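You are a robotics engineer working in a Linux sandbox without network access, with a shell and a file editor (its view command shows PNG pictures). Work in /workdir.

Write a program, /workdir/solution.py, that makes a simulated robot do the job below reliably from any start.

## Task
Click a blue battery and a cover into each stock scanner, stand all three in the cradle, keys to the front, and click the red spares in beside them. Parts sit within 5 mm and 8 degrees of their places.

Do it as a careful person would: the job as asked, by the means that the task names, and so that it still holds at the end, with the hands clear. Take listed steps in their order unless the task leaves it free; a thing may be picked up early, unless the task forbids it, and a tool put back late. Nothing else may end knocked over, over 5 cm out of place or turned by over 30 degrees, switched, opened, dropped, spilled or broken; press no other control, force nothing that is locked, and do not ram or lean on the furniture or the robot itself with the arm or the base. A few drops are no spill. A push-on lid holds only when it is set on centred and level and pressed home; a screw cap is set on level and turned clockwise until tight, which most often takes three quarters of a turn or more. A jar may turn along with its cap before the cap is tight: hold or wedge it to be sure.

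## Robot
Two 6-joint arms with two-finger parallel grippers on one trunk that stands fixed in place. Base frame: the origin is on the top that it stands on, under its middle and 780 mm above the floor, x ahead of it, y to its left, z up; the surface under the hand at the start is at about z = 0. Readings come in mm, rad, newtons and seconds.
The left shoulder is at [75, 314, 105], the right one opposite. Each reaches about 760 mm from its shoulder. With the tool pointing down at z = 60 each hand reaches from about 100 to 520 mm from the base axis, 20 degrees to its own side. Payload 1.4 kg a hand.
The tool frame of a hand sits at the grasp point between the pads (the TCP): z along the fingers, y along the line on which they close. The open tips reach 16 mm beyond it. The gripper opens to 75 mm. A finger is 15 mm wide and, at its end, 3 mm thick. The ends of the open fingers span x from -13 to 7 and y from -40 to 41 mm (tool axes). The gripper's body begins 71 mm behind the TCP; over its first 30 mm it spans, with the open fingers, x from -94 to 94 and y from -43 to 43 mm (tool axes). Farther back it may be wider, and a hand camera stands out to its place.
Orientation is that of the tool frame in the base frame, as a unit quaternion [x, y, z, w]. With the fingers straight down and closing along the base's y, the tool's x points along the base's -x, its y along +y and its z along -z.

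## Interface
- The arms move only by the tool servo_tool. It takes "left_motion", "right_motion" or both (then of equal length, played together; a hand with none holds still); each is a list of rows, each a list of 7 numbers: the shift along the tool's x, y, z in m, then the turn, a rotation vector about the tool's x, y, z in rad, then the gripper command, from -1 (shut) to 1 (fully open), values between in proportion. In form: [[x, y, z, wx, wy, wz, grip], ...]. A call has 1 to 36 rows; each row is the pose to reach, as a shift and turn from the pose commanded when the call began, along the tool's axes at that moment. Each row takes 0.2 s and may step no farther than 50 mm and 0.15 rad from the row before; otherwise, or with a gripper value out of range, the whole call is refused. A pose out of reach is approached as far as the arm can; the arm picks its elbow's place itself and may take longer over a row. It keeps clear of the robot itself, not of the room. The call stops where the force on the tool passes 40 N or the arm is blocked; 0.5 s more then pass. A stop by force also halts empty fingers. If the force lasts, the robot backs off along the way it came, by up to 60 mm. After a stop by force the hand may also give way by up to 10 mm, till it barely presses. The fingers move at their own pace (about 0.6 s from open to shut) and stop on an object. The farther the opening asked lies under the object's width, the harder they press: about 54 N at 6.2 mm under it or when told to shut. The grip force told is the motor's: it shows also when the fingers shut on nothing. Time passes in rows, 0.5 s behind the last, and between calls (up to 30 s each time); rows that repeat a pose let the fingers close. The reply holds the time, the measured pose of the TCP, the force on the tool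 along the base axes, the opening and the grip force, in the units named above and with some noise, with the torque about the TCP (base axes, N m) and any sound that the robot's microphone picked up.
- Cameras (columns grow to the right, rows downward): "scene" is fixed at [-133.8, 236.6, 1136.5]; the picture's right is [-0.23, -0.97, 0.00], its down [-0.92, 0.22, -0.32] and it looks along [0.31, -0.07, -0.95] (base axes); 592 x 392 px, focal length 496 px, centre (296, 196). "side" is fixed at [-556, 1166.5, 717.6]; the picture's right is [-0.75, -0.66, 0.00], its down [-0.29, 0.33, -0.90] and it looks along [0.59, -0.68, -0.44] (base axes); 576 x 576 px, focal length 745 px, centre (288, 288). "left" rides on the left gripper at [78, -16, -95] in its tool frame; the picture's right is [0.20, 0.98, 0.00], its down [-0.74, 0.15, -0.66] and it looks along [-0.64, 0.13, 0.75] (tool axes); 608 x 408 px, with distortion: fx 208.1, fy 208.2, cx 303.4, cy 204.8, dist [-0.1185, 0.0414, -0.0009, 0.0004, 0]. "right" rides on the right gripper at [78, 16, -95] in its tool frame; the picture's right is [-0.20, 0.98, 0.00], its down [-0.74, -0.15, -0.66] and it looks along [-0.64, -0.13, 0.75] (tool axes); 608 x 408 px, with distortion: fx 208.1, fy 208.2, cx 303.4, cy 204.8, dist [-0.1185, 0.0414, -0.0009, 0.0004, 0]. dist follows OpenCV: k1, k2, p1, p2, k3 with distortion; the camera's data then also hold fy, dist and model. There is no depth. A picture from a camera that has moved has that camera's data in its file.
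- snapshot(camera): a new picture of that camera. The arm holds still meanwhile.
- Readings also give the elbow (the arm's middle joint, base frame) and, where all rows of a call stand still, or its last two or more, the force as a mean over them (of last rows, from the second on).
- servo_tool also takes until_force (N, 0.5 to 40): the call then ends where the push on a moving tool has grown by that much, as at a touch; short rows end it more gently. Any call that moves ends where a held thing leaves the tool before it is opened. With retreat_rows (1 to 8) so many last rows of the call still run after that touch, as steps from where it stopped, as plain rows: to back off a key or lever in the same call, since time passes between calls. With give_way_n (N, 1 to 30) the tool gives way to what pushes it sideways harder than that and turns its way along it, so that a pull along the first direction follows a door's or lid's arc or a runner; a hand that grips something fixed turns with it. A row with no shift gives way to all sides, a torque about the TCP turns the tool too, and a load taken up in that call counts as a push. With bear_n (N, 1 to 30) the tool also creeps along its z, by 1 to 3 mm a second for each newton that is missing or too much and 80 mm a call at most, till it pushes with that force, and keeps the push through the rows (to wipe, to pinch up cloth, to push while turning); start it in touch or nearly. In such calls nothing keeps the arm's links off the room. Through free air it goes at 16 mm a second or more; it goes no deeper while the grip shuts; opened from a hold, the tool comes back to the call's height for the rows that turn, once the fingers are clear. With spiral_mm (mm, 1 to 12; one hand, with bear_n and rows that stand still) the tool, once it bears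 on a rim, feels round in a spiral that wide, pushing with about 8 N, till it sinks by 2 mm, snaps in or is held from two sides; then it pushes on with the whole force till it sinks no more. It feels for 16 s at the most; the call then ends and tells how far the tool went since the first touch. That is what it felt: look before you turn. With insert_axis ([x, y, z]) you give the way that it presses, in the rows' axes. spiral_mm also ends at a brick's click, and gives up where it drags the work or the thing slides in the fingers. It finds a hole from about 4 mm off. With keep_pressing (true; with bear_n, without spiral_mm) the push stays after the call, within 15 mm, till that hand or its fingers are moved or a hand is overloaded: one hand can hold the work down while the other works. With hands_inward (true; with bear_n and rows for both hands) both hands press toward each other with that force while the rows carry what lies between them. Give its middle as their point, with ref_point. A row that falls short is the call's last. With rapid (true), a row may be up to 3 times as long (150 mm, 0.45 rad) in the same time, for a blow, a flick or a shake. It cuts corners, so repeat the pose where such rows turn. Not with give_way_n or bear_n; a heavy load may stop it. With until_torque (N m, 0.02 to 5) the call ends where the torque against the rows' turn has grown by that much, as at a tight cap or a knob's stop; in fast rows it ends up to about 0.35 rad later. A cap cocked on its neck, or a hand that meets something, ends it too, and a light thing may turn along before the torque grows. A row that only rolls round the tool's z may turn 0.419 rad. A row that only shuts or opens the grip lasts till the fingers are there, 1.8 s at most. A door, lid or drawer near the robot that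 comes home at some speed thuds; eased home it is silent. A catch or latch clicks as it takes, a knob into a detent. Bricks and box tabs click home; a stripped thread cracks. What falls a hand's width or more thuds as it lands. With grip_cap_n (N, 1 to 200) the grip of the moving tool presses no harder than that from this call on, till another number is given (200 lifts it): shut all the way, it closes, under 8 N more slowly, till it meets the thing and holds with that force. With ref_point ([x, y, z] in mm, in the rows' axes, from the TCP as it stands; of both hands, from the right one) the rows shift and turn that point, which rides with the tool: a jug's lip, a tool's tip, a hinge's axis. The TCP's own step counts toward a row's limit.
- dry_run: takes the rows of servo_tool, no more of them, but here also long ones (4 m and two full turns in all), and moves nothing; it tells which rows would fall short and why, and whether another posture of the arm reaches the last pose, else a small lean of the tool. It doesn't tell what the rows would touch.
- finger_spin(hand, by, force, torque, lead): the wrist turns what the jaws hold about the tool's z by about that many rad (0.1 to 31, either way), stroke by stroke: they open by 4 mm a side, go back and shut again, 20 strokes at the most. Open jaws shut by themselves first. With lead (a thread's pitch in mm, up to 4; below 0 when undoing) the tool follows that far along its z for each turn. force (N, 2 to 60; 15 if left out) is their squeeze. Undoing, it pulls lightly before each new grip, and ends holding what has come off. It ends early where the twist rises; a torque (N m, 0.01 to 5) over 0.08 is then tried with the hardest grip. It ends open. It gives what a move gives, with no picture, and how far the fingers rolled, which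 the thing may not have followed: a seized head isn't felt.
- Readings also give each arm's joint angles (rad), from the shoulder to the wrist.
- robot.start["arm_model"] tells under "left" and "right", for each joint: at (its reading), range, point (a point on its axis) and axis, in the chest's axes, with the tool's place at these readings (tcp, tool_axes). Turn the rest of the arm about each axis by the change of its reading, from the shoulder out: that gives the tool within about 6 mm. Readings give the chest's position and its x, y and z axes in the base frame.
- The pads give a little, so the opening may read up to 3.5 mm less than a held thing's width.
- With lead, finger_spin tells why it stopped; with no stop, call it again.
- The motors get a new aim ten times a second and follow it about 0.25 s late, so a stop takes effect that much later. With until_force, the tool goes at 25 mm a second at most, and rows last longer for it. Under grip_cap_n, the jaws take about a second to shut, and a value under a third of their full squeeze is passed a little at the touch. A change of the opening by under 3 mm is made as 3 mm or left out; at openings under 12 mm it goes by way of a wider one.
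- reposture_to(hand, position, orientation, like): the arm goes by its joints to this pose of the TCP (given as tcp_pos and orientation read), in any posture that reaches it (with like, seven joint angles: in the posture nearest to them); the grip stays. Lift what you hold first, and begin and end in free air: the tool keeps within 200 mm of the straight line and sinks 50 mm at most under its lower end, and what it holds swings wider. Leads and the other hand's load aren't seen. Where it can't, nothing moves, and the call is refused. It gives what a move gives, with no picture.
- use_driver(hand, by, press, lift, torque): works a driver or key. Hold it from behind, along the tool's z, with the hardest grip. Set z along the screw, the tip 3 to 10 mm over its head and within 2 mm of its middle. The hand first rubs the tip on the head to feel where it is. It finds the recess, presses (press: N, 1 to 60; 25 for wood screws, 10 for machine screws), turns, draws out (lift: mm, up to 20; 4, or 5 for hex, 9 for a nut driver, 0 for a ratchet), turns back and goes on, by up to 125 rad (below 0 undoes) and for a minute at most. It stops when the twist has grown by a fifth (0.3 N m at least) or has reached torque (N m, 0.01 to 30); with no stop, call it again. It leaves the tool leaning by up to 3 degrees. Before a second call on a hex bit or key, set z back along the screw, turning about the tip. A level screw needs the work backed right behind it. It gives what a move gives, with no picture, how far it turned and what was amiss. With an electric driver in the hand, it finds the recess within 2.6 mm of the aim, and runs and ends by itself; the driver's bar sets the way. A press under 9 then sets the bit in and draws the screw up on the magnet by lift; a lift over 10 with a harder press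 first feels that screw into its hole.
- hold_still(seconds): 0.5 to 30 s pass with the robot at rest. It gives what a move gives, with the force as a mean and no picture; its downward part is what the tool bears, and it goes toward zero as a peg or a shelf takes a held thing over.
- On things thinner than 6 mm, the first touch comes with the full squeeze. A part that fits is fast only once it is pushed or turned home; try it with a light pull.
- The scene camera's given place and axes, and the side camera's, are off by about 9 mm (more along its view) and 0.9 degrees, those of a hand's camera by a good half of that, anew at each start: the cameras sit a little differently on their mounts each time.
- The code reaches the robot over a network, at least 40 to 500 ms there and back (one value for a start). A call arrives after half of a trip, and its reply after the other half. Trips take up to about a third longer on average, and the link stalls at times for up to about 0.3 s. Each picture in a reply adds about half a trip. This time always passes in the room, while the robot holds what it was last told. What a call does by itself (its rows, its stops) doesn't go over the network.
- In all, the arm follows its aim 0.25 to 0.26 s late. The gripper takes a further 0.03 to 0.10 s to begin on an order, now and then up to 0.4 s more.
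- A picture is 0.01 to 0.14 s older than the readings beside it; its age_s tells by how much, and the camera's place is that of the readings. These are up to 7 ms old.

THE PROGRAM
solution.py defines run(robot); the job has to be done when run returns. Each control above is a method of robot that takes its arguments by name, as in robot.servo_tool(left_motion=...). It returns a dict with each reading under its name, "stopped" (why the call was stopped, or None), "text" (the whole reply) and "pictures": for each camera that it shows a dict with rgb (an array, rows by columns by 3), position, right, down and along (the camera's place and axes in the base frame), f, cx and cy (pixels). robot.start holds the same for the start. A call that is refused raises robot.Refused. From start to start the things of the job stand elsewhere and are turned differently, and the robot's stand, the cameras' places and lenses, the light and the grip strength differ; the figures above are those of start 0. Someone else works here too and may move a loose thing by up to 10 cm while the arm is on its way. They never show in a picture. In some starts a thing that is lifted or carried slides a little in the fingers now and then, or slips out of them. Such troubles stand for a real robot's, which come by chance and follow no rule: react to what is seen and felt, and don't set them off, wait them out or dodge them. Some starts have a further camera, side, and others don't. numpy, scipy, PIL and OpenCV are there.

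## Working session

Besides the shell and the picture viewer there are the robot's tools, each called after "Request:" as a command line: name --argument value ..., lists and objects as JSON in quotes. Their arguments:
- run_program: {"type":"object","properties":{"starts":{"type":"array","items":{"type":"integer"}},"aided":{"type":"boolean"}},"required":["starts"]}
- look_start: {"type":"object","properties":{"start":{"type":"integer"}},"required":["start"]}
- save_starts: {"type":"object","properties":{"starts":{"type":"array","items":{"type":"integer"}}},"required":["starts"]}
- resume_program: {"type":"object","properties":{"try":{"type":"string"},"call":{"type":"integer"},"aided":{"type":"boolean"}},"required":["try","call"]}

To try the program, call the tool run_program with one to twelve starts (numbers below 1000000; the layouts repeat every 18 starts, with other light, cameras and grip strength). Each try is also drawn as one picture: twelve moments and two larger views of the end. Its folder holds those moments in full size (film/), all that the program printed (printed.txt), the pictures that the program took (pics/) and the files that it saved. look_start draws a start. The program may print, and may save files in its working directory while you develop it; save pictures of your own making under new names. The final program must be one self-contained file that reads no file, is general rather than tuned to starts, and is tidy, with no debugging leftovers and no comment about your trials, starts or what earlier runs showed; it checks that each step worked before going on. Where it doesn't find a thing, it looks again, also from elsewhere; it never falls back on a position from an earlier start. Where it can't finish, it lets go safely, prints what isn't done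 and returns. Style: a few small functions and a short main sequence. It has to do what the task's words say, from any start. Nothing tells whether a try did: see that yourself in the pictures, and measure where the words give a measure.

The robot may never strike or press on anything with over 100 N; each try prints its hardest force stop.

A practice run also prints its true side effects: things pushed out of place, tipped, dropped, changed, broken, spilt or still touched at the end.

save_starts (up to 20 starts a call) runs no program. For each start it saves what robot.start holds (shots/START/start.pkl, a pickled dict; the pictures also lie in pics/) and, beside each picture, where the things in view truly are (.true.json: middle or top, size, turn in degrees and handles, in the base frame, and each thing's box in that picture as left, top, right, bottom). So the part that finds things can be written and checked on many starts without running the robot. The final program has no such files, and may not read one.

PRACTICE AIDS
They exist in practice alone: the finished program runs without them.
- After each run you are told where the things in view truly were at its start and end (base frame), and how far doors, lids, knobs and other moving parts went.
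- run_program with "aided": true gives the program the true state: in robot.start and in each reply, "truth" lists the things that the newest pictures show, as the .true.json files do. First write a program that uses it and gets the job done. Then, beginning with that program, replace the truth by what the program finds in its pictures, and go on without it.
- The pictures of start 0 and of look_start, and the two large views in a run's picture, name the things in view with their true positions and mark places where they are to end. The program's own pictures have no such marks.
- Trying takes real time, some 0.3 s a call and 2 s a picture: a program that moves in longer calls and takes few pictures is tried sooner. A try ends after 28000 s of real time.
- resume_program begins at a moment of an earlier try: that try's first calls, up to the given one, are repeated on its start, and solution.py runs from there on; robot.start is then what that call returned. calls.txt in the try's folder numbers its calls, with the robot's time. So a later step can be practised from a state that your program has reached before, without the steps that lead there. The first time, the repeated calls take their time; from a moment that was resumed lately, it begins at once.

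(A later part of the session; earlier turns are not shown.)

```bash
cd /workdir/dev; cat src/p3.py
```

```text
# ---------------------------------------------------------------- the map

# The mast and the plates that the arms stand on, in the base frame.
FIXTURES = [((-80, -55, 0), (30, 55, 900)), ((20, 200, 0), (95, 400, 10)),
            ((20, -400, 0), (95, -200, 10))]
# The instruction card, which leans back behind the cradle, in the cradle's frame.
CARD = (pose((90, 0, -2), Y * 30 * DEG), (-5, -220, 0), (165, 220, 310))
# Room left for other things round the work, in the cradle's frame: behind, left and right.
MARGINS = [((302, -900, -8), (600, 900, 47)), ((338, -900, -8), (600, 900, 260)),
           ((302, -180, -8), (600, 900, 260)), ((100, 422, -8), (600, 900, 92)),
           ((318, -900, -8), (600, -572, 210)), ((-40, -900, -8), (50, -575, 72))]


def floor(height):
    return box(np.eye(4), (-500, -1200, -200), (1200, 1200, height))


class Part:
    """share tells how well the part was seen; it is zero once the part is built in."""

    def __init__(self, kind, T):
        self.kind, self.pose, self.share, self.in_hand = kind, T, 0, None
        self.lost = self.astray = self.laid_out = False
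        self.vain_searches = 0


class Hand(Arm):
    """An arm with its camera."""

    def __init__(self, robot, side, reply):
        super().__init__(robot, side, reply)
        self.given_mount, self.finger_pictures = self.mount, []
        self.as_gripped, self.parked = None, True

    @property
    def camera(self):
        return self.tool @ self.mount

    @property
    def span(self):
        axis = np.abs(self.as_gripped[1, :3]).argmax()
        return next(2 * half[axis] for _, half in self.load.kind.solids if half[axis] < 37)

    @property
    def holding(self):
        return -9 < self.value("width") - self.span < 4

    def check_grip(self):
        if self.load and not self.holding:
            raise Trouble(f"the {self.load.kind.name} is not in the fingers")

    def send(self, steps, **options):
        stopped = super().send(steps, **options)
        self.check_grip()
        return stopped

    def hold(self, part, in_hand):
        self.load, self.as_gripped, part.in_hand = part, in_hand, in_hand
        self.check_grip()

    def calibrate(self, picture):
        """Find where the camera really sits from the open fingers, seen on many backgrounds."""
        self.finger_pictures.append(picture["rgb"])
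        view = View({**picture, "rgb": np.mean(self.finger_pictures, 0)})
        edges, given, spread = finger_edges(75), inv(self.given_mount), np.repeat((6, .3 * DEG), 3)
        starts = [inv(self.mount)] + [view.snap(edges, given, spread, 30) for _ in range(4)]
        sight = max((view.refine(edges, view.snap(edges, T, spread / 3, 8), given, spread)
                     for T in starts), key=lambda sight: sight.support)
        say('calibrate', self.side, '%.2f %d' % (sight.share, sight.support), six(given @ inv(sight.pose)))  # dev
        if sight.support > 30:
            self.mount = inv(sight.pose)

    def view(self):
        """A new picture, without the fingers and the load; checks how the load sits."""
        picture = self.robot.snapshot(camera=self.side)["pictures"][self.side]
        width = self.value("width")
        if width > 74.5 and len(self.finger_pictures) < 8:
            self.calibrate(picture)
        view = View(picture)
        for solid in gripper_solids(width):
            view.hide(apply(inv(self.mount), solid))
        if self.load:
            self.check_load(view)
            view.hide(apply(inv(self.mount) @ self.load.in_hand, self.load.kind.hull))
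        return view

    def check_load(self, view):
        """A load may sink a little in the fingers; any other slide has to show clearly."""
        part, expected = self.load, inv(self.mount) @ self.as_gripped
        across, down = np.abs([self.as_gripped[1, :3], (self.tool @ self.as_gripped)[2, :3]])
        play = np.r_[.3 + .7 * across + 2 * down, 1 - across / 2]
        sunk = max((view.find(part.kind, T, play) for T in (expected, inv(self.mount) @ part.in_hand)),
                   key=lambda sight: sight.support)
        lowered = [inv(self.camera) @ pose(-depth * Z) @ self.tool @ part.in_hand
                   for depth in ((0,) if sunk.share > .75 else (0, 14, 28))]
        slid = max((view.find(part.kind, T, np.r_[7 - 5 * across, 2 + 8 * across]) for T in lowered),
                   key=lambda sight: sight.support)
        say('inhand', part.kind.name, '%.2f %d' % (sunk.share, sunk.support), six(inv(expected) @ sunk.pose), '%.2f %d' % (slid.share, slid.support), six(inv(expected) @ slid.pose))  # dev
        if slid.share > max(.55, sunk.share + .1) and slid.support > sunk.support + 13:
            part.in_hand = self.mount @ slid.pose
        elif sunk.share > .45:
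            part.in_hand = self.mount @ sunk.pose


class Bench:
    """The hands and the parts. A Kalman filter keeps joint errors and part poses in agreement."""

    def __init__(self, robot):
        reply = dict(robot.start)
        self.hands = self.left, self.right = [Hand(robot, side, reply) for side in ("left", "right")]
        self.parts, self.in_cradle, self.frame, self.failures = [], [], None, 0
        self.walls = [box(np.eye(4), *fixture) for fixture in FIXTURES]
        self.doubt = np.diag(np.tile(np.r_[Arm.STEADY_ERROR, Arm.POSTURE_ERROR], 2) ** 2)

    def all(self, *kinds):
        return [part for part in self.parts if part.kind in kinds and part.share]

    @property
    def cradle(self):
        return best_of(self.all(CRADLE))

    @property
    def lying(self):
        return ([part for part in self.parts
                 if part.share and part.in_hand is None and not part.vain_searches]
                + [Part(kind, self.cradle.pose @ seat) for kind, seat in self.in_cradle])

    def other(self, hand):
        return self.left if hand is self.right else self.right

    def slots(self, part):
        return 24 + 6 * self.parts.index(part) + np.arange(6)

    def add(self, kind, T):
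        self.parts.append(Part(kind, T))
        self.doubt = np.pad(self.doubt, (0, 6))
        self.place(self.parts[-1], T)
        return self.parts[-1]

    def place(self, part, T, astray=False):
        """Start afresh on a part that is at about T: flat on the bench, unless it is astray."""
        part.pose = T if astray else flat((*part.kind.middle(T)[:2], 6), heading(T[:3, 0]))
        part.in_hand, part.astray, slots = None, astray, self.slots(part)
        spread = (30, 30, 30, .3, .3, .3) if astray else (60, 60, 5, 0, 0, .35)
        self.doubt[slots], self.doubt[:, slots] = 0, 0
        self.doubt[slots, slots] = np.square(spread)

    def observe(self, hand, part, sight):
        """Take in a sight of a part, unless it disagrees with what is known."""
        arm, slots = 12 * self.hands.index(hand) + np.arange(12), self.slots(part)
        T = hand.camera @ sight.pose
        noise = sight.covariance + np.diag([0, 0, 0, 1, 1, 0]) * (DEG / 4) ** 2
        if (inv(part.pose) @ T)[0, 0] < 0 and len(part.kind.alike(T)) > 1:
            T, noise = T @ flat(0 * Z, 180), noise * np.outer([-1, -1, 1] * 2, [-1, -1, 1] * 2)
        miss, H = motion(inv(part.pose) @ T), np.zeros((6, len(self.doubt)))
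        H[:, arm] = -np.tile(adjoint(inv(T)) @ hand.jacobian(hand.joints), 2)
        H[:, slots] = np.eye(6)
        kept, fresh = np.ones(len(self.doubt)), np.zeros(len(self.doubt))
        kept[arm[6:]] = hand.nearness
        fresh[slots] = np.square([.7, .7, .5, .005, .005, .005]) * (self.doubt[slots, slots] > 0)
        for play in (0, 1, 2) if sight.share > .55 else (0,):
            fresh[arm[6:]] = (Arm.POSTURE_ERROR ** 2 * (1.02 - hand.nearness ** 2)
                              + (play * Arm.PLAY) ** 2)
            doubt = self.doubt * np.outer(kept, kept) + np.diag(fresh)
            weight = inv(H @ doubt @ H.T + noise * (1 + play))
            if miss @ weight @ miss < 25:
                break
        else:
            say('  obs REJECTED', part.kind.name, xyzw(part.pose), 'miss', six(inv(part.pose) @ T), 'chi %.0f' % (miss @ weight @ miss))  # dev
            return False
        say('  obs', part.kind.name, xyzw(part.pose), 'miss', six(inv(part.pose) @ T), 'chi %.0f' % (miss @ weight @ miss), play, 'dq', hand.offsets / DEG)  # dev
        gain = doubt @ H.T @ weight
        self.doubt, change = doubt - gain @ H @ doubt, gain @ miss
        hand.errors[1] *= hand.nearness
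        hand.checked_at = hand.value("joint angles")
        for one, step in zip(self.hands, change[:24].reshape(2, 2, 6)):
            one.errors += step
        for one, step in zip(self.parts, change[24:].reshape(-1, 6)):
            one.pose = moved(one.pose, step)
        return True

    def update(self, hand, part, sight):
        """Take in a sight of a part that may have been moved; false if it can't lie like that."""
        if self.observe(hand, part, sight):
            return True
        self.place(part, hand.camera @ sight.pose, part.astray)
        return self.observe(hand, part, sight)

    def view(self, hand):
        view = hand.view()
        for kind, seat in self.in_cradle:
            if kind is CLOSED:
                view.hide(apply(inv(hand.camera) @ self.cradle.pose @ seat, kind.hull))
        return view

    def spot(self, hand, view, kind, middle, radius):
        """Sights of a kind lying flat round middle, the best first."""
        guesses = inv(hand.camera) @ kind.flat_guesses(middle, radius)
        guesses = list(view.candidates(kind, guesses, (6, 6, 0, 0, 0, 6), 2 if kind is CRADLE else 6))
        guesses += [T @ flat(0 * Z, 180) for T in guesses[:4] if kind.is_scanner]
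        sights, found = [view.find(kind, T, (5, 5, 5, 2, 2, 4)) for T in guesses], []
        for sight in sorted(sights, key=lambda sight: -sight.share):
            place = kind.middle(hand.camera @ sight.pose)
            if (sight.share > .68 and -8 < place[2] < 100 and norm((place - middle)[:2]) < 1.5 * radius
                    and all(distance(kind.middle(sight.pose), kind.boxes(one.pose)) > 8
                            for one in found)):
                found.append(sight)
        return found

    def spot_fallen(self, hand, view, part, middle):
        """Sights of a part that may lie in any way round middle, the best first."""
        def ranked(sights):  # a marked face has more edges that can fail to show
            return sorted(sights, key=lambda one: -one.support - 10 * (inv(one.pose)[2, 3] > 0))

        kind, spread = part.kind, (3, 3, 3, 4, 4, 4)
        guesses = inv(hand.camera) @ kind.fallen_guesses(middle, 130, part.pose)
        if kind is COVER:  # by their edges alone, gaps and shadows pass for covers
            guesses = guesses[np.argsort(-view.blackness(guesses))[:8000]]
        sights = [view.find(kind, T, spread)
                  for T in view.candidates(kind, guesses, (5, 5, 5, 7, 7, 7), 14)]
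        sights.append(view.find(kind, inv(hand.camera) @ part.pose, (8, 8, 8, 3, 3, 4)))
        flips = [pose(kind.size * Z, X * np.pi)] + [flat(0 * Z, 180)] * kind.is_scanner
        sights += [view.find(kind, sight.pose @ flip, spread)
                   for sight in ranked(sights)[:5] for flip in flips]
        for sight in sights: say('   fallen? %.2f %d' % (sight.share, sight.support), kind.middle(hand.camera @ sight.pose), (hand.camera @ sight.pose)[2, :3] * 100) if sight.support > 20 else 0  # dev
        return ranked(sight for sight in sights if sight.share > .55 and sight.support > 25
                      and (kind is not COVER or view.blackness(sight.pose[None]) > .7))

    def credible(self, hand, part, sight, last):
        """Whether a sight is near where a part was last, in the clear, and not of another one."""
        kind, eye = part.kind, hand.camera[:3, 3]
        middle = kind.middle(hand.camera @ sight.pose)
        ray, beyond = np.linspace(eye, middle, 80), np.linspace(middle, 1.3 * middle - .3 * eye, 20)
        for other in self.lying:
            if other is not part and not other.lost and kind is not CRADLE:
                body, *hump = other.kind.boxes(other.pose)
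                like = hump if other.kind.carries is kind else [body] * (other.kind is kind and not hump)
                if (distance(ray, [body]).min() < -3 or distance(middle, [body]) < 2
                        or like and distance(beyond, like).min() < 3):
                    return False
        return (-8 < middle[2] < 120 and norm((middle - kind.middle(last))[:2]) < 320
                and distance(ray, self.walls).min() > -3)

    def note(self, hand, view, kind, middle, radius):
        """Enter all parts of a kind that a view shows lying flat round middle."""
        for sight in self.spot(hand, view, kind, middle, radius):
            T = hand.camera @ sight.pose
            if distance(kind.middle(T), self.walls) < 0:
                continue
            known = [part for part in self.lying if not part.lost
                     and distance(kind.middle(T), part.kind.boxes(part.pose)) < 8]
            known += [part for part in self.all(kind) if part.lost or kind is CRADLE]
            part = known[0] if known else self.add(kind, T)
            say(' note', kind.name, '%.2f' % sight.share, xyzw(T))  # dev
            take_in = self.update if sight.share > part.share or part.lost else self.observe
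            if part.kind is kind and part in self.parts and take_in(hand, part, sight):
                part.share, part.lost, part.vain_searches = max(part.share, sight.share), False, 0

    def track(self, hand, part):
        """A further look at a part that has just been located; false if it doesn't show."""
        sight = self.view(hand).find(part.kind, inv(hand.camera) @ part.pose, (2, 2, 2, 1, 1, 1))
        say('track', part.kind.name, '%.2f' % sight.share)  # dev
        return sight.share > .45 and self.observe(hand, part, sight)

    def locate(self, hand, part):
        """Look at a part; it may have been moved."""
        view = self.view(hand)
        sight = view.find(part.kind, inv(hand.camera) @ part.pose, (6, 6, 5, 1.5, 1.5, 4))
        say('locate', part.kind.name, '%.2f %d' % (sight.share, sight.support))  # dev
        if sight.share > .45 and self.observe(hand, part, sight):
            return
        clear = sight.share > .68 or sight.share > .45 and sight.support > 25
        for sight in [sight] if clear else self.spot(hand, view, part.kind, part.pose[:3, 3], 130):
            if self.credible(hand, part, sight, part.pose) and self.update(hand, part, sight):
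                return
        part.lost = True
        raise Trouble(f"the {part.kind.name} is not where it was")

    def fence(self):
        """From now on keep off the card and off the margins of the work."""
        self.frame = self.cradle.pose
        self.walls[len(FIXTURES):] = [box(self.frame, *margin) for margin in MARGINS]
        self.walls.append(box(self.frame @ CARD[0], *CARD[1:]))

    def obstacles(self, *but):
        return sum((part.kind.boxes(part.pose) for part in self.lying if part not in but), self.walls)

    def go(self, hand, target, alone=True):
        """Take a hand to a pose, after the other one has made way."""
        if alone and not self.other(hand).parked:
            self.park(self.other(hand))
        hand.parked = False
        hand.travel(target, [floor(0)] + self.obstacles())

    def park(self, hand):
        bearing = 65 if hand is self.left else 0
        self.go(hand, hand_pose(hand.around(bearing, 230, 150), bearing, 10), alone=False)
        hand.parked = True

    def look_out(self, hand, bearing, radius, tilt, kinds):
        """Look for parts from a place round the arm's base, if there is a way to it."""
        target = hand_pose(hand.around(bearing, radius, 150), bearing, tilt)
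        with contextlib.suppress(NoRoom):
            self.go(hand, target)
            view, ahead = self.view(hand), target[:3, 2] / -target[2, 2]
            for kind in kinds:
                self.note(hand, view, kind, target[:3, 3] + 160 * ahead, 190)

    def survey(self, hand, wanted, lookouts):
        """Look from one place after another until the wanted numbers of parts are known."""
        for lookout in lookouts:
            if any(sum(not part.lost for part in self.all(kind)) < count
                   for kind, count in wanted.items()):
                self.look_out(hand, *lookout, wanted)

    def look_at(self, place, height, variety):
        """The nearer hand takes a picture of a place; variety is how oddly it may stand."""
        for wider in range(0, 120, 3):
            odd = variety + wider
            hand = min(self.hands, key=lambda hand: (
                norm(place - hand.base[:3, 3]) + 100 * bool(hand.load) + RANDOM.normal(0, odd)))
            side = flat(place * (1, 1, 0), hand.bearing(place) + RANDOM.normal(0, 25 + odd / 3))
            back, up, tilt = RANDOM.uniform((20, -20, 5), (80 + wider, 25, 20 + wider / 8))
            target = side @ hand_pose((-back, 0, height + up), 0, tilt)
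            if min(hand.clearances(hand.solve(target)[0], self.obstacles(), hand.balls(75))) > 30:
                with contextlib.suppress(NoRoom):
                    self.go(hand, target)
                    if not hand.load and hand.opening < 75:
                        hand.grip(75)
                    return hand, self.view(hand)
        raise NoRoom("no hand can get a look at the place")

    def look_round(self, part):
        """Look again at the parts round one; another may have been moved against it."""
        hand, _ = self.look_at(part.pose[:3, 3], 150, 0)
        for other in self.all(BATTERY, SPARE, COVER, EMPTY, LOADED, CLOSED):
            if other.in_hand is None and norm((other.pose - part.pose)[:2, 3]) < 180:
                with contextlib.suppress(Trouble):
                    self.locate(hand, other)

    def search(self, part):
        """Look for a lost part from ever new places, till two looks agree on how it lies."""
        kind, last, sight = part.kind, part.pose, None
        for look in range(12):
            variety = 10 * look + 30 * part.vain_searches
            aim = kind.middle(part.pose) + RANDOM.normal(0, 0 if sight else variety * .6, 3) * (1, 1, 0)
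            hand, view = self.look_at(aim, 110 + kind.size[0] / 2, variety)
            say('search', kind.name, look, hand.side, aim)  # dev
            sights = (self.spot(hand, view, kind, aim, 130) if kind is CRADLE
                      else self.spot_fallen(hand, view, part, aim))
            before, sight = sight, next((one for one in sights if self.credible(hand, part, one, last)), None)
            if sight: say('  best %.2f %d' % (sight.share, sight.support), kind.middle(hand.camera @ sight.pose), (hand.camera @ sight.pose)[2, :3] * 100)  # dev
            if (before and sight and norm(kind.middle(hand.camera @ sight.pose) - aim) < 20
                    and self.observe(hand, part, sight)):
                part.lost, part.vain_searches = False, 0
                say('FOUND', kind.name, kind.middle(part.pose), part.pose[2, :3] * 100, true_of(kind, part.pose))  # dev
                return
            self.place(part, hand.camera @ sight.pose if sight else last, astray=kind is not CRADLE)
            if sight:
                self.observe(hand, part, sight)
        self.place(part, last, astray=kind is not CRADLE)
        part.vain_searches += 1
        raise Trouble(f"the {kind.name} cannot be found")
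```

```bash
cd /workdir/dev; cat g.sh; W=150 bash g.sh 038_start67 707 928 | grep -vE "obs |track|locate|inhand" | head -120
```

```text
#!/bin/bash
# g.sh RUN FROM TO : compact log
awk -v a=$2 -v b=$3 '{n=substr($1,2,length($1)-2)+0} n>=a && n<=b' /workdir/runs/$1/dev.txt | grep -v "^\[[0-9]*\]   obs [a-z]\|fallen?\|TRUE\|${4:-zzzz}" | sed "s#hardest press of base, trunk or arm so far: [0-9]* N##" | grep -v "| $" | cut -c1-${W:-190}
[707] stood 0.78 128 [-2.   0.1 -0.9  0.1  0.4 -0.1]
[707] STEP add_spare
[707] take right red spare [  0.   0.  25.   0. 180.   0.] 45.0
[718] grasp red spare 0 [-0.3  0.1  0.3 -0.   0.  -0. ]
[726]     right t=1149 {} p [238.7, 127.4, 91.7] F [0.5, 0.7, -0.3] w 33.4 | right hand out of reach, approached as far as the arm can: row 1 (row 1: 
[729]     right t=1152 {} p [238.6, 126.2, 92.2] F [-0.6, -0.7, -0.5] w 33.4 | right hand out of reach, approached as far as the arm can: row 1 (row 1
[746] over [ 0.1  0.4  8.6 -0.1 -0.1 -0.1]
[747]     right t=1169 {'until_force': 6} p [241.2, 129.3, 53.9] F [-0.7, -1.4, -0.9] w 33.1 | stopped in row 1 (right hand): TOUCH
[747] touch [-0.7  0.2  4.1 -0.   0.2 -0.3]
[748]     right t=1186 {'bear_n': 8, 'spiral_mm': 4} p [241.3, 128.7, 50.2] F [1.2, 2.4, 9.1] w 33.1 | the right tool went since the first touch: [0.6
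[748] spiral [-1.5  0.3  0.4  1.7  1.6  0.6]
[749] pressed 14 [-0.6  0.1 -0.7] [-0.3 -0.3  0.5]
[750]     right t=1206 {'bear_n': 10, 'spiral_mm': 3} p [240.8, 129.3, 49.9] F [-0.5, -1.8, 6.5] w 33.1 | the right tool went since the first touch: [
[750] pressed 10 [-0.4  0.6 -0.3] [ 0.6 -0.2  1.6]
[751] pressed 22 [-1.   0.2 -2.2] [ 0.2 -0.3  1. ]
[752] pressed 30 [-2.5 -1.3 -7. ] [0.3 0.1 1. ]
[754] no room at seat
[754] TROUBLE the red spare does not click
[755] STEP add_spare
[776] over [-0.1 -0.1  7.5  0.1  0.1  0.1]
[777]     right t=1237 {'until_force': 6} p [240.8, 129.6, 52.5] F [-1.5, -2.4, -0.6] w 33.1 | stopped in row 2 (right hand): TOUCH
[777] touch [-0.9  0.4  2.8  0.6  0.3  0.1]
[778]     right t=1255 {'bear_n': 8, 'spiral_mm': 4} p [240.4, 129.5, 49.9] F [-0.4, -1.7, 6.1] w 33.1 | the right tool went since the first touch: [0
[778] spiral [-1.8  0.5  0.2  0.9  1.2 -0.2]
[779] pressed 14 [-0.2  0.2 -0.7] [-0.2  0.  -0.3]
[780]     right t=1275 {'bear_n': 10, 'spiral_mm': 3} p [242.3, 129.0, 49.5] F [-1.6, -2.4, 7.1] w 33.1 | the right tool went since the first touch: [
[780] pressed 10 [ 1.9 -0.4 -0.3] [ 1.   0.6 -0.7]
[781] pressed 22 [ 0.6 -0.2 -2.1] [ 0.5  0.7 -0.6]
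[782] pressed 30 [-1.5 -1.5 -6.3] [ 0.5  1.1 -0.6]
[784] no room at seat
[784] TROUBLE the red spare does not click
[791]     right t=1298 {'until_force': 8} p [281.7, 3.3, 35.6] F [-0.4, -0.3, -0.5] w 33.1 | stopped in row 3 (right hand): TOUCH
[791] put [275.6 -13.4   6.7 120.2] [  0.   0. 100.] [-1.6 -1.   2.3 -0.5  0.7  0.1]
[794] STEP add_spare
[794] take right red spare [   0.     0.    25.5 -179.3    0.    15.7] 45.000000000000014
[807] grasp red spare 0 [-0.3 -0.1  0.7  0.2 -0.1 -0.2]
[832] over [0.4 0.2 8.2 0.1 0.1 0.1]
[833]     right t=1356 {'until_force': 6} p [231.1, 134.6, 56.6] F [-0.6, -2.5, -0.7] w 33.1 | stopped in row 1 (right hand): TOUCH
[833] touch [-0.6 -0.5  6.6  0.3  0.  -0.2]
[834]     right t=1373 {'bear_n': 8, 'spiral_mm': 4} p [234.5, 132.5, 51.7] F [-0.1, 0.9, 9.0] w 33.1 | the right tool went since the first touch: [2.
[834] spiral [ 2.3 -2.3  1.7  1.3 -0.1  0.1]
[835] pressed 14 [-0.  -0.  -1.3] [ 0.   0.1 -0. ]
[836]     right t=1393 {'bear_n': 10, 'spiral_mm': 3} p [234.8, 132.8, 51.0] F [-1.9, -0.3, 8.4] w 33.1 | the right tool went since the first touch: [
[836] pressed 10 [ 0.4  0.3 -0.6] [-0.2  0.1  0. ]
[837]     right t=1396 {'bear_n': 22} p [234.3, 133.1, 47.5] F [-1.0, 2.1, 22.1] w 33.4 | heard: snap
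[837] pressed 22 [-0.2  0.6 -4.2] [-0.1  0.2 -0. ]
[840] STEP add_spare
[840] take right red spare [  0.    0.   26.8 107.3 107.3 -33.8] 67.0
[853] grasp red spare 0 [-0.9  0.1  0.  -0.4  0.1  0. ]
[874] over [-0.2  0.   8.3 -0.4 -0.   0. ]
[875]     right t=1447 {'until_force': 6} p [242.0, 184.1, 71.9] F [-0.6, -2.2, 1.0] w 55.0 | stopped in row 1 (right hand): TOUCH
[875] touch [ 0.  -0.7  4.2 -0.2 -0.1 -0. ]
[876]     right t=1465 {'bear_n': 8, 'spiral_mm': 4} p [247.7, 186.4, 68.6] F [-1.9, 3.1, 7.6] w 55.0 | the right tool went since the first touch: [1.
[876] spiral [-6.1 -8.1  3.3 -7.4  1.9  3.1]
[877] pressed 14 [ 2.4  1.9 -1.3] [ 0.5 -1.2 -0.4]
[878]     right t=1485 {'bear_n': 10, 'spiral_mm': 3} p [247.6, 188.3, 66.4] F [-1.0, -1.0, 8.3] w 55.0 | the right tool went since the first touch: [
[878] pressed 10 [ 0.1  1.8 -2.2] [ 1.2  0.1 -1.6]
[879] pressed 22 [ 1.   5.6 -3.9] [ 2.1 -1.2 -1.9]
[880]     right t=1492 {'bear_n': 30} p [251.1, 192.8, 67.3] F [-0.3, -3.7, 17.7] w 55.0 | stopped in row 12 (right hand): the arm was blocked (hand o
[880] pressed 30 [ 4.   6.6 -1.3] [ 3.4 -1.9 -1.9]
[883] press loose right [ -0.    2.8  34.8   0.  179.3 -15.7]
[887] TROUBLE the red spare does not click
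[887] STEP add_spare
[887] take right red spare [  0.    0.   26.8 107.3 107.3 -33.8] 67.0
[896] grasp red spare 0 [ 0.5 -0.2  0.7  0.1 -0.   0.2]
[921] over [ 0.4 -0.1  7.8 -0.1  0.   0.1]
[922]     right t=1547 {'until_force': 6} p [237.8, 200.1, 60.2] F [0.1, -0.5, 1.0] w 55.2 | stopped in row 2 (right hand): TOUCH
[922] touch [-0.2 -0.9  1.6 -0.6  0.2  0.1]
[923] pressed 14 [-0.5 -0.  -2.2] [-0.  -0.3 -0.1]
[924]     right t=1567 {'bear_n': 10, 'spiral_mm': 3} p [238.2, 200.1, 58.5] F [-2.0, -5.4, 4.3] w 55.2 | the right tool went since the first touch: [
[924] pressed 10 [ 0.4 -0.  -1.6] [-0.1  0.2  0.1]
[925]     right t=1570 {'bear_n': 22} p [237.4, 199.9, 55.1] F [-2.5, -9.4, 20.0] w 55.2 | heard: snap
[925] pressed 22 [-0.4 -0.2 -5. ] [-0.5 -0.1  0.3]
[928] STEP clear_away
```

```bash
cd /workdir/dev; cat src/p1.py
```

```text
"""Fits batteries and covers to the stock scanners, stands them in the cradle, adds the spares.

Lengths are in mm. A pose is a 4x4 matrix; a small motion is a shift and a rotation vector.
A part's own frame has x along its length, z up and the origin in the middle of its underside.
"""
import collections
import contextlib
import functools
import itertools

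import cv2
import numpy as np
from scipy.ndimage import gaussian_filter1d, maximum_filter1d
from scipy.sparse.csgraph import dijkstra
from scipy.spatial.distance import pdist, squareform
from scipy.spatial.transform import Rotation

X, Y, Z = np.eye(3)
DEG = np.pi / 180
inv, norm = np.linalg.inv, np.linalg.norm
RANDOM = np.random.default_rng(0)


class Trouble(Exception):
    """A step did not work out; it may be tried again."""


class NoRoom(Trouble):
    """An arm has no free way to where it should go."""


# ---------------------------------------------------------------- geometry

def pose(shift=(0, 0, 0), turn=(0, 0, 0)):
    many = np.broadcast_shapes(np.shape(shift), np.shape(turn))[:-1]
    T = np.tile(np.eye(4), (*many, 1, 1))
    turns = Rotation.from_rotvec(np.reshape(turn, (-1, 3))).as_matrix()
    T[..., :3, :3], T[..., :3, 3] = turns.reshape(*np.shape(turn), 3), shift
    return T


def motion(T):
    return np.r_[T[:3, 3], Rotation.from_matrix(T[:3, :3]).as_rotvec()]


def moved(T, step):
    return T @ pose(step[:3], step[3:])


def apply(T, points):
    return np.asarray(points, float) @ np.swapaxes(T[..., :3, :3], -1, -2) + T[..., None, :3, 3]


def cross_matrix(v):
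    return np.cross(np.eye(3), v)


def adjoint(T):
    R = T[:3, :3]
    return np.block([[R, cross_matrix(T[:3, 3]) @ R], [np.zeros((3, 3)), R]])


def unit(v):
    return v / (norm(v, axis=-1, keepdims=True) + 1e-12)


def heading(v):
    return np.arctan2(v[1], v[0]) / DEG


def flat(place, yaw=0):
    return pose(place, Z * yaw * DEG)


def hand_pose(place, yaw=0, tilt=0):
    """Fingers down, then raised by tilt toward the heading yaw; the camera is behind them."""
    return flat(place, yaw) @ pose(turn=Y * (180 - tilt) * DEG)


def gap(a, b):
    """Distance in mm and angle in degrees between two poses."""
    step = motion(inv(a) @ b)
    return norm(step[:3]), norm(step[3:]) / DEG


def corners(low, high):
    return np.array(list(itertools.product(*zip(low, high))), float)


def box(T, low, high):
    """An obstacle: the pose of its middle and its half size."""
    return T @ pose(np.add(low, high) / 2), np.subtract(high, low) / 2


def distances(points, boxes):
    """For each box, the signed distance of each point from it."""
    poses, halves = map(np.array, zip(*boxes))
    beyond = np.abs(apply(inv(poses), points.reshape(-1, 3))) - halves[:, None]
    each = norm(np.maximum(beyond, 0), axis=-1) + np.minimum(beyond.max(-1), 0)
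    return each.reshape(len(boxes), *points.shape[:-1])


def distance(points, boxes):
    return distances(points, boxes).min(0)


def jumbled(items, amount):
    """The items, each about so many places out of its order."""
    items = list(items)
    return [items[k] for k in np.argsort(RANDOM.normal(range(len(items)), amount))]


def above(tool, height):
    """A hand's pose raised within the plane of its fingers' faces."""
    across = tool[:3, 1]
    return pose(height * unit(Z - across[2] * across)) @ tool


# ---------------------------------------------------------------- arms

class Arm:
    """One arm, with a running estimate of how far its joints are from their readings."""

    JOINTS = [0, 1, 3, 4, 5, 6]
    STEADY_ERROR = np.array([.6, .9, .9, 1.5, 1.8, 1.5]) * DEG
    POSTURE_ERROR = np.array([.3, .3, .3, .5, .6, .5]) * DEG
    PLAY = np.array([.2, .2, .2, .6, .9, .6]) * DEG

    def __init__(self, robot, side, reply):
        """reply is the robot's latest, and is shared by both arms."""
        self.robot, self.side, self.reply = robot, side, reply
        model, chest = robot.start["arm_model"][side], np.array(robot.start["chest position"])
        self.zero, self.limits, pivots, axes = (
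            np.array(model[key], float)[self.JOINTS] for key in ("at", "range", "point", "axis"))
        self.pivots, self.axes = pivots + chest, unit(axes)
        self.base = pose((*self.pivots[0, :2], 0))
        self.twists = np.zeros((6, 4, 4))
        self.twists[:, :3, :3] = [cross_matrix(axis) for axis in self.axes]
        self.twists[:, :3, 3] = np.cross(self.pivots, self.axes)
        self.home = pose(model["tcp"] + chest,
                         Rotation.from_matrix(np.transpose(model["tool_axes"])).as_rotvec())
        camera = robot.start["pictures"][side]
        axes = np.transpose([camera[key] for key in ("right", "down", "along")])
        self.mount = inv(self.reading) @ pose(camera["position"],
                                              Rotation.from_matrix(axes).as_rotvec())
        self.errors, self.checked_at = np.zeros((2, 6)), self.value("joint angles")
        self.opening, self.load, self.clicked, self.knocks = 75., None, False, 0

    def value(self, name):
        return np.array(self.reply[f"{self.side}_{name}"], float)

    @property
    def reading(self):
        return pose(self.value("tcp_pos"), Rotation.from_quat(self.value("orientation")).as_rotvec())

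    @property
    def nearness(self):
        """How much of the error found in the last checked posture holds in the present one."""
        return np.exp(-norm(self.value("joint angles") - self.checked_at))

    @property
    def offsets(self):
        return self.errors[0] + self.errors[1] * self.nearness

    @property
    def joints(self):
        return self.value("joint angles")[self.JOINTS] + self.offsets

    @property
    def tool(self):
        return inv(self.to_reading(self.joints)) @ self.reading

    def to_reading(self, joints):
        return self.forward(joints - self.offsets) @ inv(self.forward(joints))

    def bearing(self, place):
        return heading(np.subtract(place[:2], self.pivots[0, :2]))

    def around(self, bearing, radius, height):
        return apply(self.base @ flat(0 * Z, bearing), [(radius, 0, height)])[0]

    def links(self, joints):
        angles = np.moveaxis(joints - self.zero, -1, 0)[..., None, None]
        turns = [np.eye(4) + np.sin(a) * K + (1 - np.cos(a)) * (K @ K)
                 for a, K in zip(angles, self.twists)]
        return list(itertools.accumulate(turns, np.matmul))

    def forward(self, joints):
        return self.links(joints)[-1] @ self.home

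    def jacobian(self, joints):
        return np.transpose([adjoint(link) @ np.r_[K[:3, 3], axis]
                             for link, K, axis in zip(self.links(joints), self.twists, self.axes)])

    def solve(self, target, joints=None, reserve=.03):
        """The joint angles that come nearest to a pose, and by how many mm they miss it."""
        if joints is None:
            joints = np.array([self.bearing(target[:3, 3]) * DEG * self.axes[0, 2],
                               .3, 1.5, 1.2, 1.57, 0])
        weights = np.array([1, 1, 1, 200, 200, 200])
        low, high = (self.limits + (reserve, -reserve)).T + self.offsets
        for _ in range(30):
            T = self.forward(joints)
            miss = weights * motion(inv(T) @ target)
            if norm(miss) < .01:
                break
            A = weights[:, None] * (adjoint(inv(T)) @ self.jacobian(joints))
            step = np.linalg.solve(A.T @ A + 100 * np.eye(6), A.T @ miss)
            A = A * np.where(step > 0, joints < high, joints > low)
            step = np.linalg.solve(A.T @ A + 100 * np.eye(6), A.T @ miss)
            joints = np.clip(joints + step / max(1, 2 * np.abs(step).max()), low, high)
            if norm(step) < 1e-4 * norm(miss):
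                break
        return joints, norm(miss)

    def balls(self, opening):
        """Middles and radii of balls that fill the hand, in the tool's frame."""
        half = opening / 2
        return np.array([(x, side * y, z, radius) for side in (-1, 1) for x, y, z, radius in (
            (3, half, 12, 4), (-9, half, 12, 4), (1, half + 1, -3, 5), (-18, half + 1, -3, 5),
            (0, half + 1, -17, 8), (-25, half + 1, -17, 8), (-5, half + 7, -40, 12),
            (-38, half + 7, -45, 12), (-5, half + 15, -62, 13), (-40, half + 15, -62, 13),
            (-79, half + 16, -66, 13), (-80, 30, -86, 16), (-45, 30, -86, 16), (-10, 30, -86, 16),
            (85, 16, -100, 16), (-44, 0, -150 + 25 * side, 38))])

    def room(self, target, boxes, opening, slack):
        """The bare arm's clearance at a pose; far below zero unless that is well within reach."""
        hand = self.balls(opening)
        if min(distance(apply(target, hand[:, :3]), boxes) - hand[:, 3]) < -9:
            return -99
        joints, miss = self.solve(target, reserve=.09)
        if miss > slack or np.sin(joints[4]) < .3:  # a wrist bent square swings about freely
            return -99
        return min(self.clearances(joints, boxes, hand))

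    def clearances(self, joints, boxes, hand):
        """The room that the arm, with the balls of hand, leaves to each box and to itself."""
        links, (_, shoulder, elbow, wrist, nod, _) = self.links(joints), self.pivots
        motor = nod + .7 * self.axes[4] * (self.axes[4] @ (nod - wrist))
        points = np.concatenate([apply(links[5] @ self.home, hand[:, :3]), apply(links[3], [motor]),
                                 apply(links[2], np.linspace(elbow, wrist, 5))], axis=-2)
        from_boxes = distances(points, boxes) - np.r_[hand[:, 3], 46, 40, 30, 30, 30, 45]
        from_base = norm(points[..., :-6, :2] - self.pivots[0, :2], axis=-1)[..., hand[:, 3] < 5]
        from_upper_arm = norm(apply(links[1], np.linspace(shoulder, elbow, 12))
                              - apply(links[5] @ self.home, [self.mount[:3, 3] + (7, 0, -5)]), axis=-1)
        return np.stack([room.min(-1) for room in (*from_boxes, from_base - 70, from_upper_arm - 70)], -1)

    def route(self, goal, boxes, retries):
        """A short, low chain of postures that keeps margins, or as much as its ends allow."""
        start, hand = self.joints, self.balls(self.value("width"))
        if self.load:
            hand = np.r_[hand, np.pad(apply(self.load.in_hand, self.load.kind.hull), ((0, 0), (0, 1)))]
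        tall = [middle[2, 3] > 60 for middle, _ in boxes] + [False] * 2
        margins = np.where(tall, 45, 22) + 15 * self.knocks
        nodes, weights = [start, goal], np.array([1, 1, 1, .5, .5, .2])
        ends = [(self.forward(q)[:3, 3], self.clearances(q, boxes, hand)) for q in nodes]
        if min(ends[1][1]) < -6:
            raise NoRoom(f"the {self.side} arm has no room where it should go")

        def roomy(postures):
            places = self.forward(postures)[..., None, :3, 3]
            allowed = [room - 2 + norm(places - end, axis=-1) / 8 for end, room in ends]
            least = np.minimum(margins, np.min(allowed, 0))
            return np.all(self.clearances(postures, boxes, hand) >= least)

        @functools.cache
        def free(a, b):
            count = int(norm((nodes[a] - nodes[b]) * weights) * 30) + 3
            return not (retries and b == 1) and roomy(np.linspace(nodes[a], nodes[b], count))

        def shortest():
            lengths = squareform(pdist(nodes * weights) + .1)
            while (before := dijkstra(lengths, indices=1, return_predecessors=True)[1])[0] >= 0:
                chain = [0]
                while chain[-1] != 1:
                    chain.append(before[chain[-1]])
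                blocked = [leg for leg in zip(chain, chain[1:]) if not free(*sorted(leg))]
                if not blocked:
                    return [nodes[k] for k in chain]
                lengths[blocked[0]] = lengths[blocked[0][::-1]] = 0

        if free(0, 1):
            return nodes
        for up, spread in ((20, 0), (45, 0), (90, 0), (140, 10), (90, 20), (140, 40), (90, 40),
                           (90, 60), (140, 90), (90, 120)):
            for share, back in itertools.product(np.linspace(0, 1, 7), (0, 40, 90, 160)):
                between = start + share * (goal - start)
                T = self.forward(between) @ flat(0 * Z, RANDOM.normal(0, spread / 2))
                T[:3, 3] += (up * Z - back * unit((T[:3, 3] - self.pivots[0]) * (1, 1, 0))
                             + RANDOM.normal(0, spread, 3) * (1, 1, .4))
                via, _ = self.solve(T, between, .12 + .09 * retries)
                if roomy(via):
                    nodes.append(via)
            if chain := shortest():
                return chain
        raise NoRoom(f"the {self.side} arm has no free way")

    def send(self, steps, **options):
        """Play steps (poses seen from the tool as it stands) and return why they were stopped."""
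        grip = self.opening / 37.5 - 1
        rows = [[*map(float, motion(step) * (1e-3, 1e-3, 1e-3, 1, 1, 1)), grip] for step in steps]
        reply = self.robot.servo_tool(**{f"{self.side}_motion": rows}, **options)
        self.reply.update(reply)
        self.clicked |= "snap" in str(reply.get("heard"))
        return reply["stopped"]

    def paced(self, chain):
        """The postures, one for each row, that lead along a chain and ease in and out."""
        path = np.vstack([np.linspace(a, b, 60) for a, b in zip(chain, chain[1:])])
        poses = self.forward(path)
        rows = np.cumsum([0] + [max(np.divide(gap(a, b), (28, 5.5)))
                                for a, b in zip(poses, poses[1:])])
        eased = (1 - np.cos(np.linspace(0, np.pi, int(rows[-1] * np.pi / 2) + 3)[1:])) / 2
        return np.transpose([np.interp(eased * rows[-1], rows, angle) for angle in path.T])

    def follow(self, path):
        """Go through postures; false if the arm falls short. After a knock it backs off."""
        origin = self.reading
        for first in range(0, len(path), 35):
            readings = self.forward(path[first:first + 35] - self.offsets)
            if stopped := self.send([inv(origin) @ T for T in (*readings, readings[-1])]):
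                self.knocks += 1
                self.line(self.forward(path[max(0, norm(path - self.joints, axis=1).argmin() - 4)]))
                raise Trouble(f"the {self.side} arm was stopped: {stopped}")
            origin = readings[-1]
            if max(np.divide(gap(self.reading, origin), (35, 15))) > 1:
                say('SHORT', self.side, gap(self.reading, origin))  # dev
                return False
        return True

    def travel(self, target, boxes):
        """Go to a pose through free air, or as near to it as the arm can."""
        goal = self.solve(target)[0]
        if not any(self.follow(self.paced(self.route(goal, boxes, k))) for k in range(3)):
            raise NoRoom(f"the {self.side} arm does not get where it should go")

    def line(self, target, stride=15, **options):
        """Go straight to a pose; returns why the move was stopped, if it was."""
        goal = self.to_reading(self.solve(target, self.joints)[0]) @ target
        step = motion(inv(self.reading) @ goal)
        count = min(35, int(max(norm(step[:3]) / stride, norm(step[3:]) / .08)) + 1)
        return self.send([moved(np.eye(4), step * min(1, k / count))
                          for k in range(1, count + 2)], **options)

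    def settle(self, target, within=1.):
        """Go straight to a pose and take out what friction and sag leave over."""
        for _ in range(5):
            stopped = self.line(target)
            if stopped:
                raise Trouble(f"the {self.side} arm was stopped: {stopped}")
            off, turned = gap(self.tool, target)
            if off < within and turned < .8 * within:
                break

    def shift(self, by, **options):
        return self.line(pose(by) @ self.tool, **options)

    def bear(self, force, rows, **options):
        """Press straight down."""
        down = [float(share) for share in -self.tool[2, :3]]
        return self.send([np.eye(4)] * rows, bear_n=force, insert_axis=down, **options)

    def grip(self, opening):
        self.opening = float(opening)
        self.send([np.eye(4)])
        return float(self.value("width"))
```

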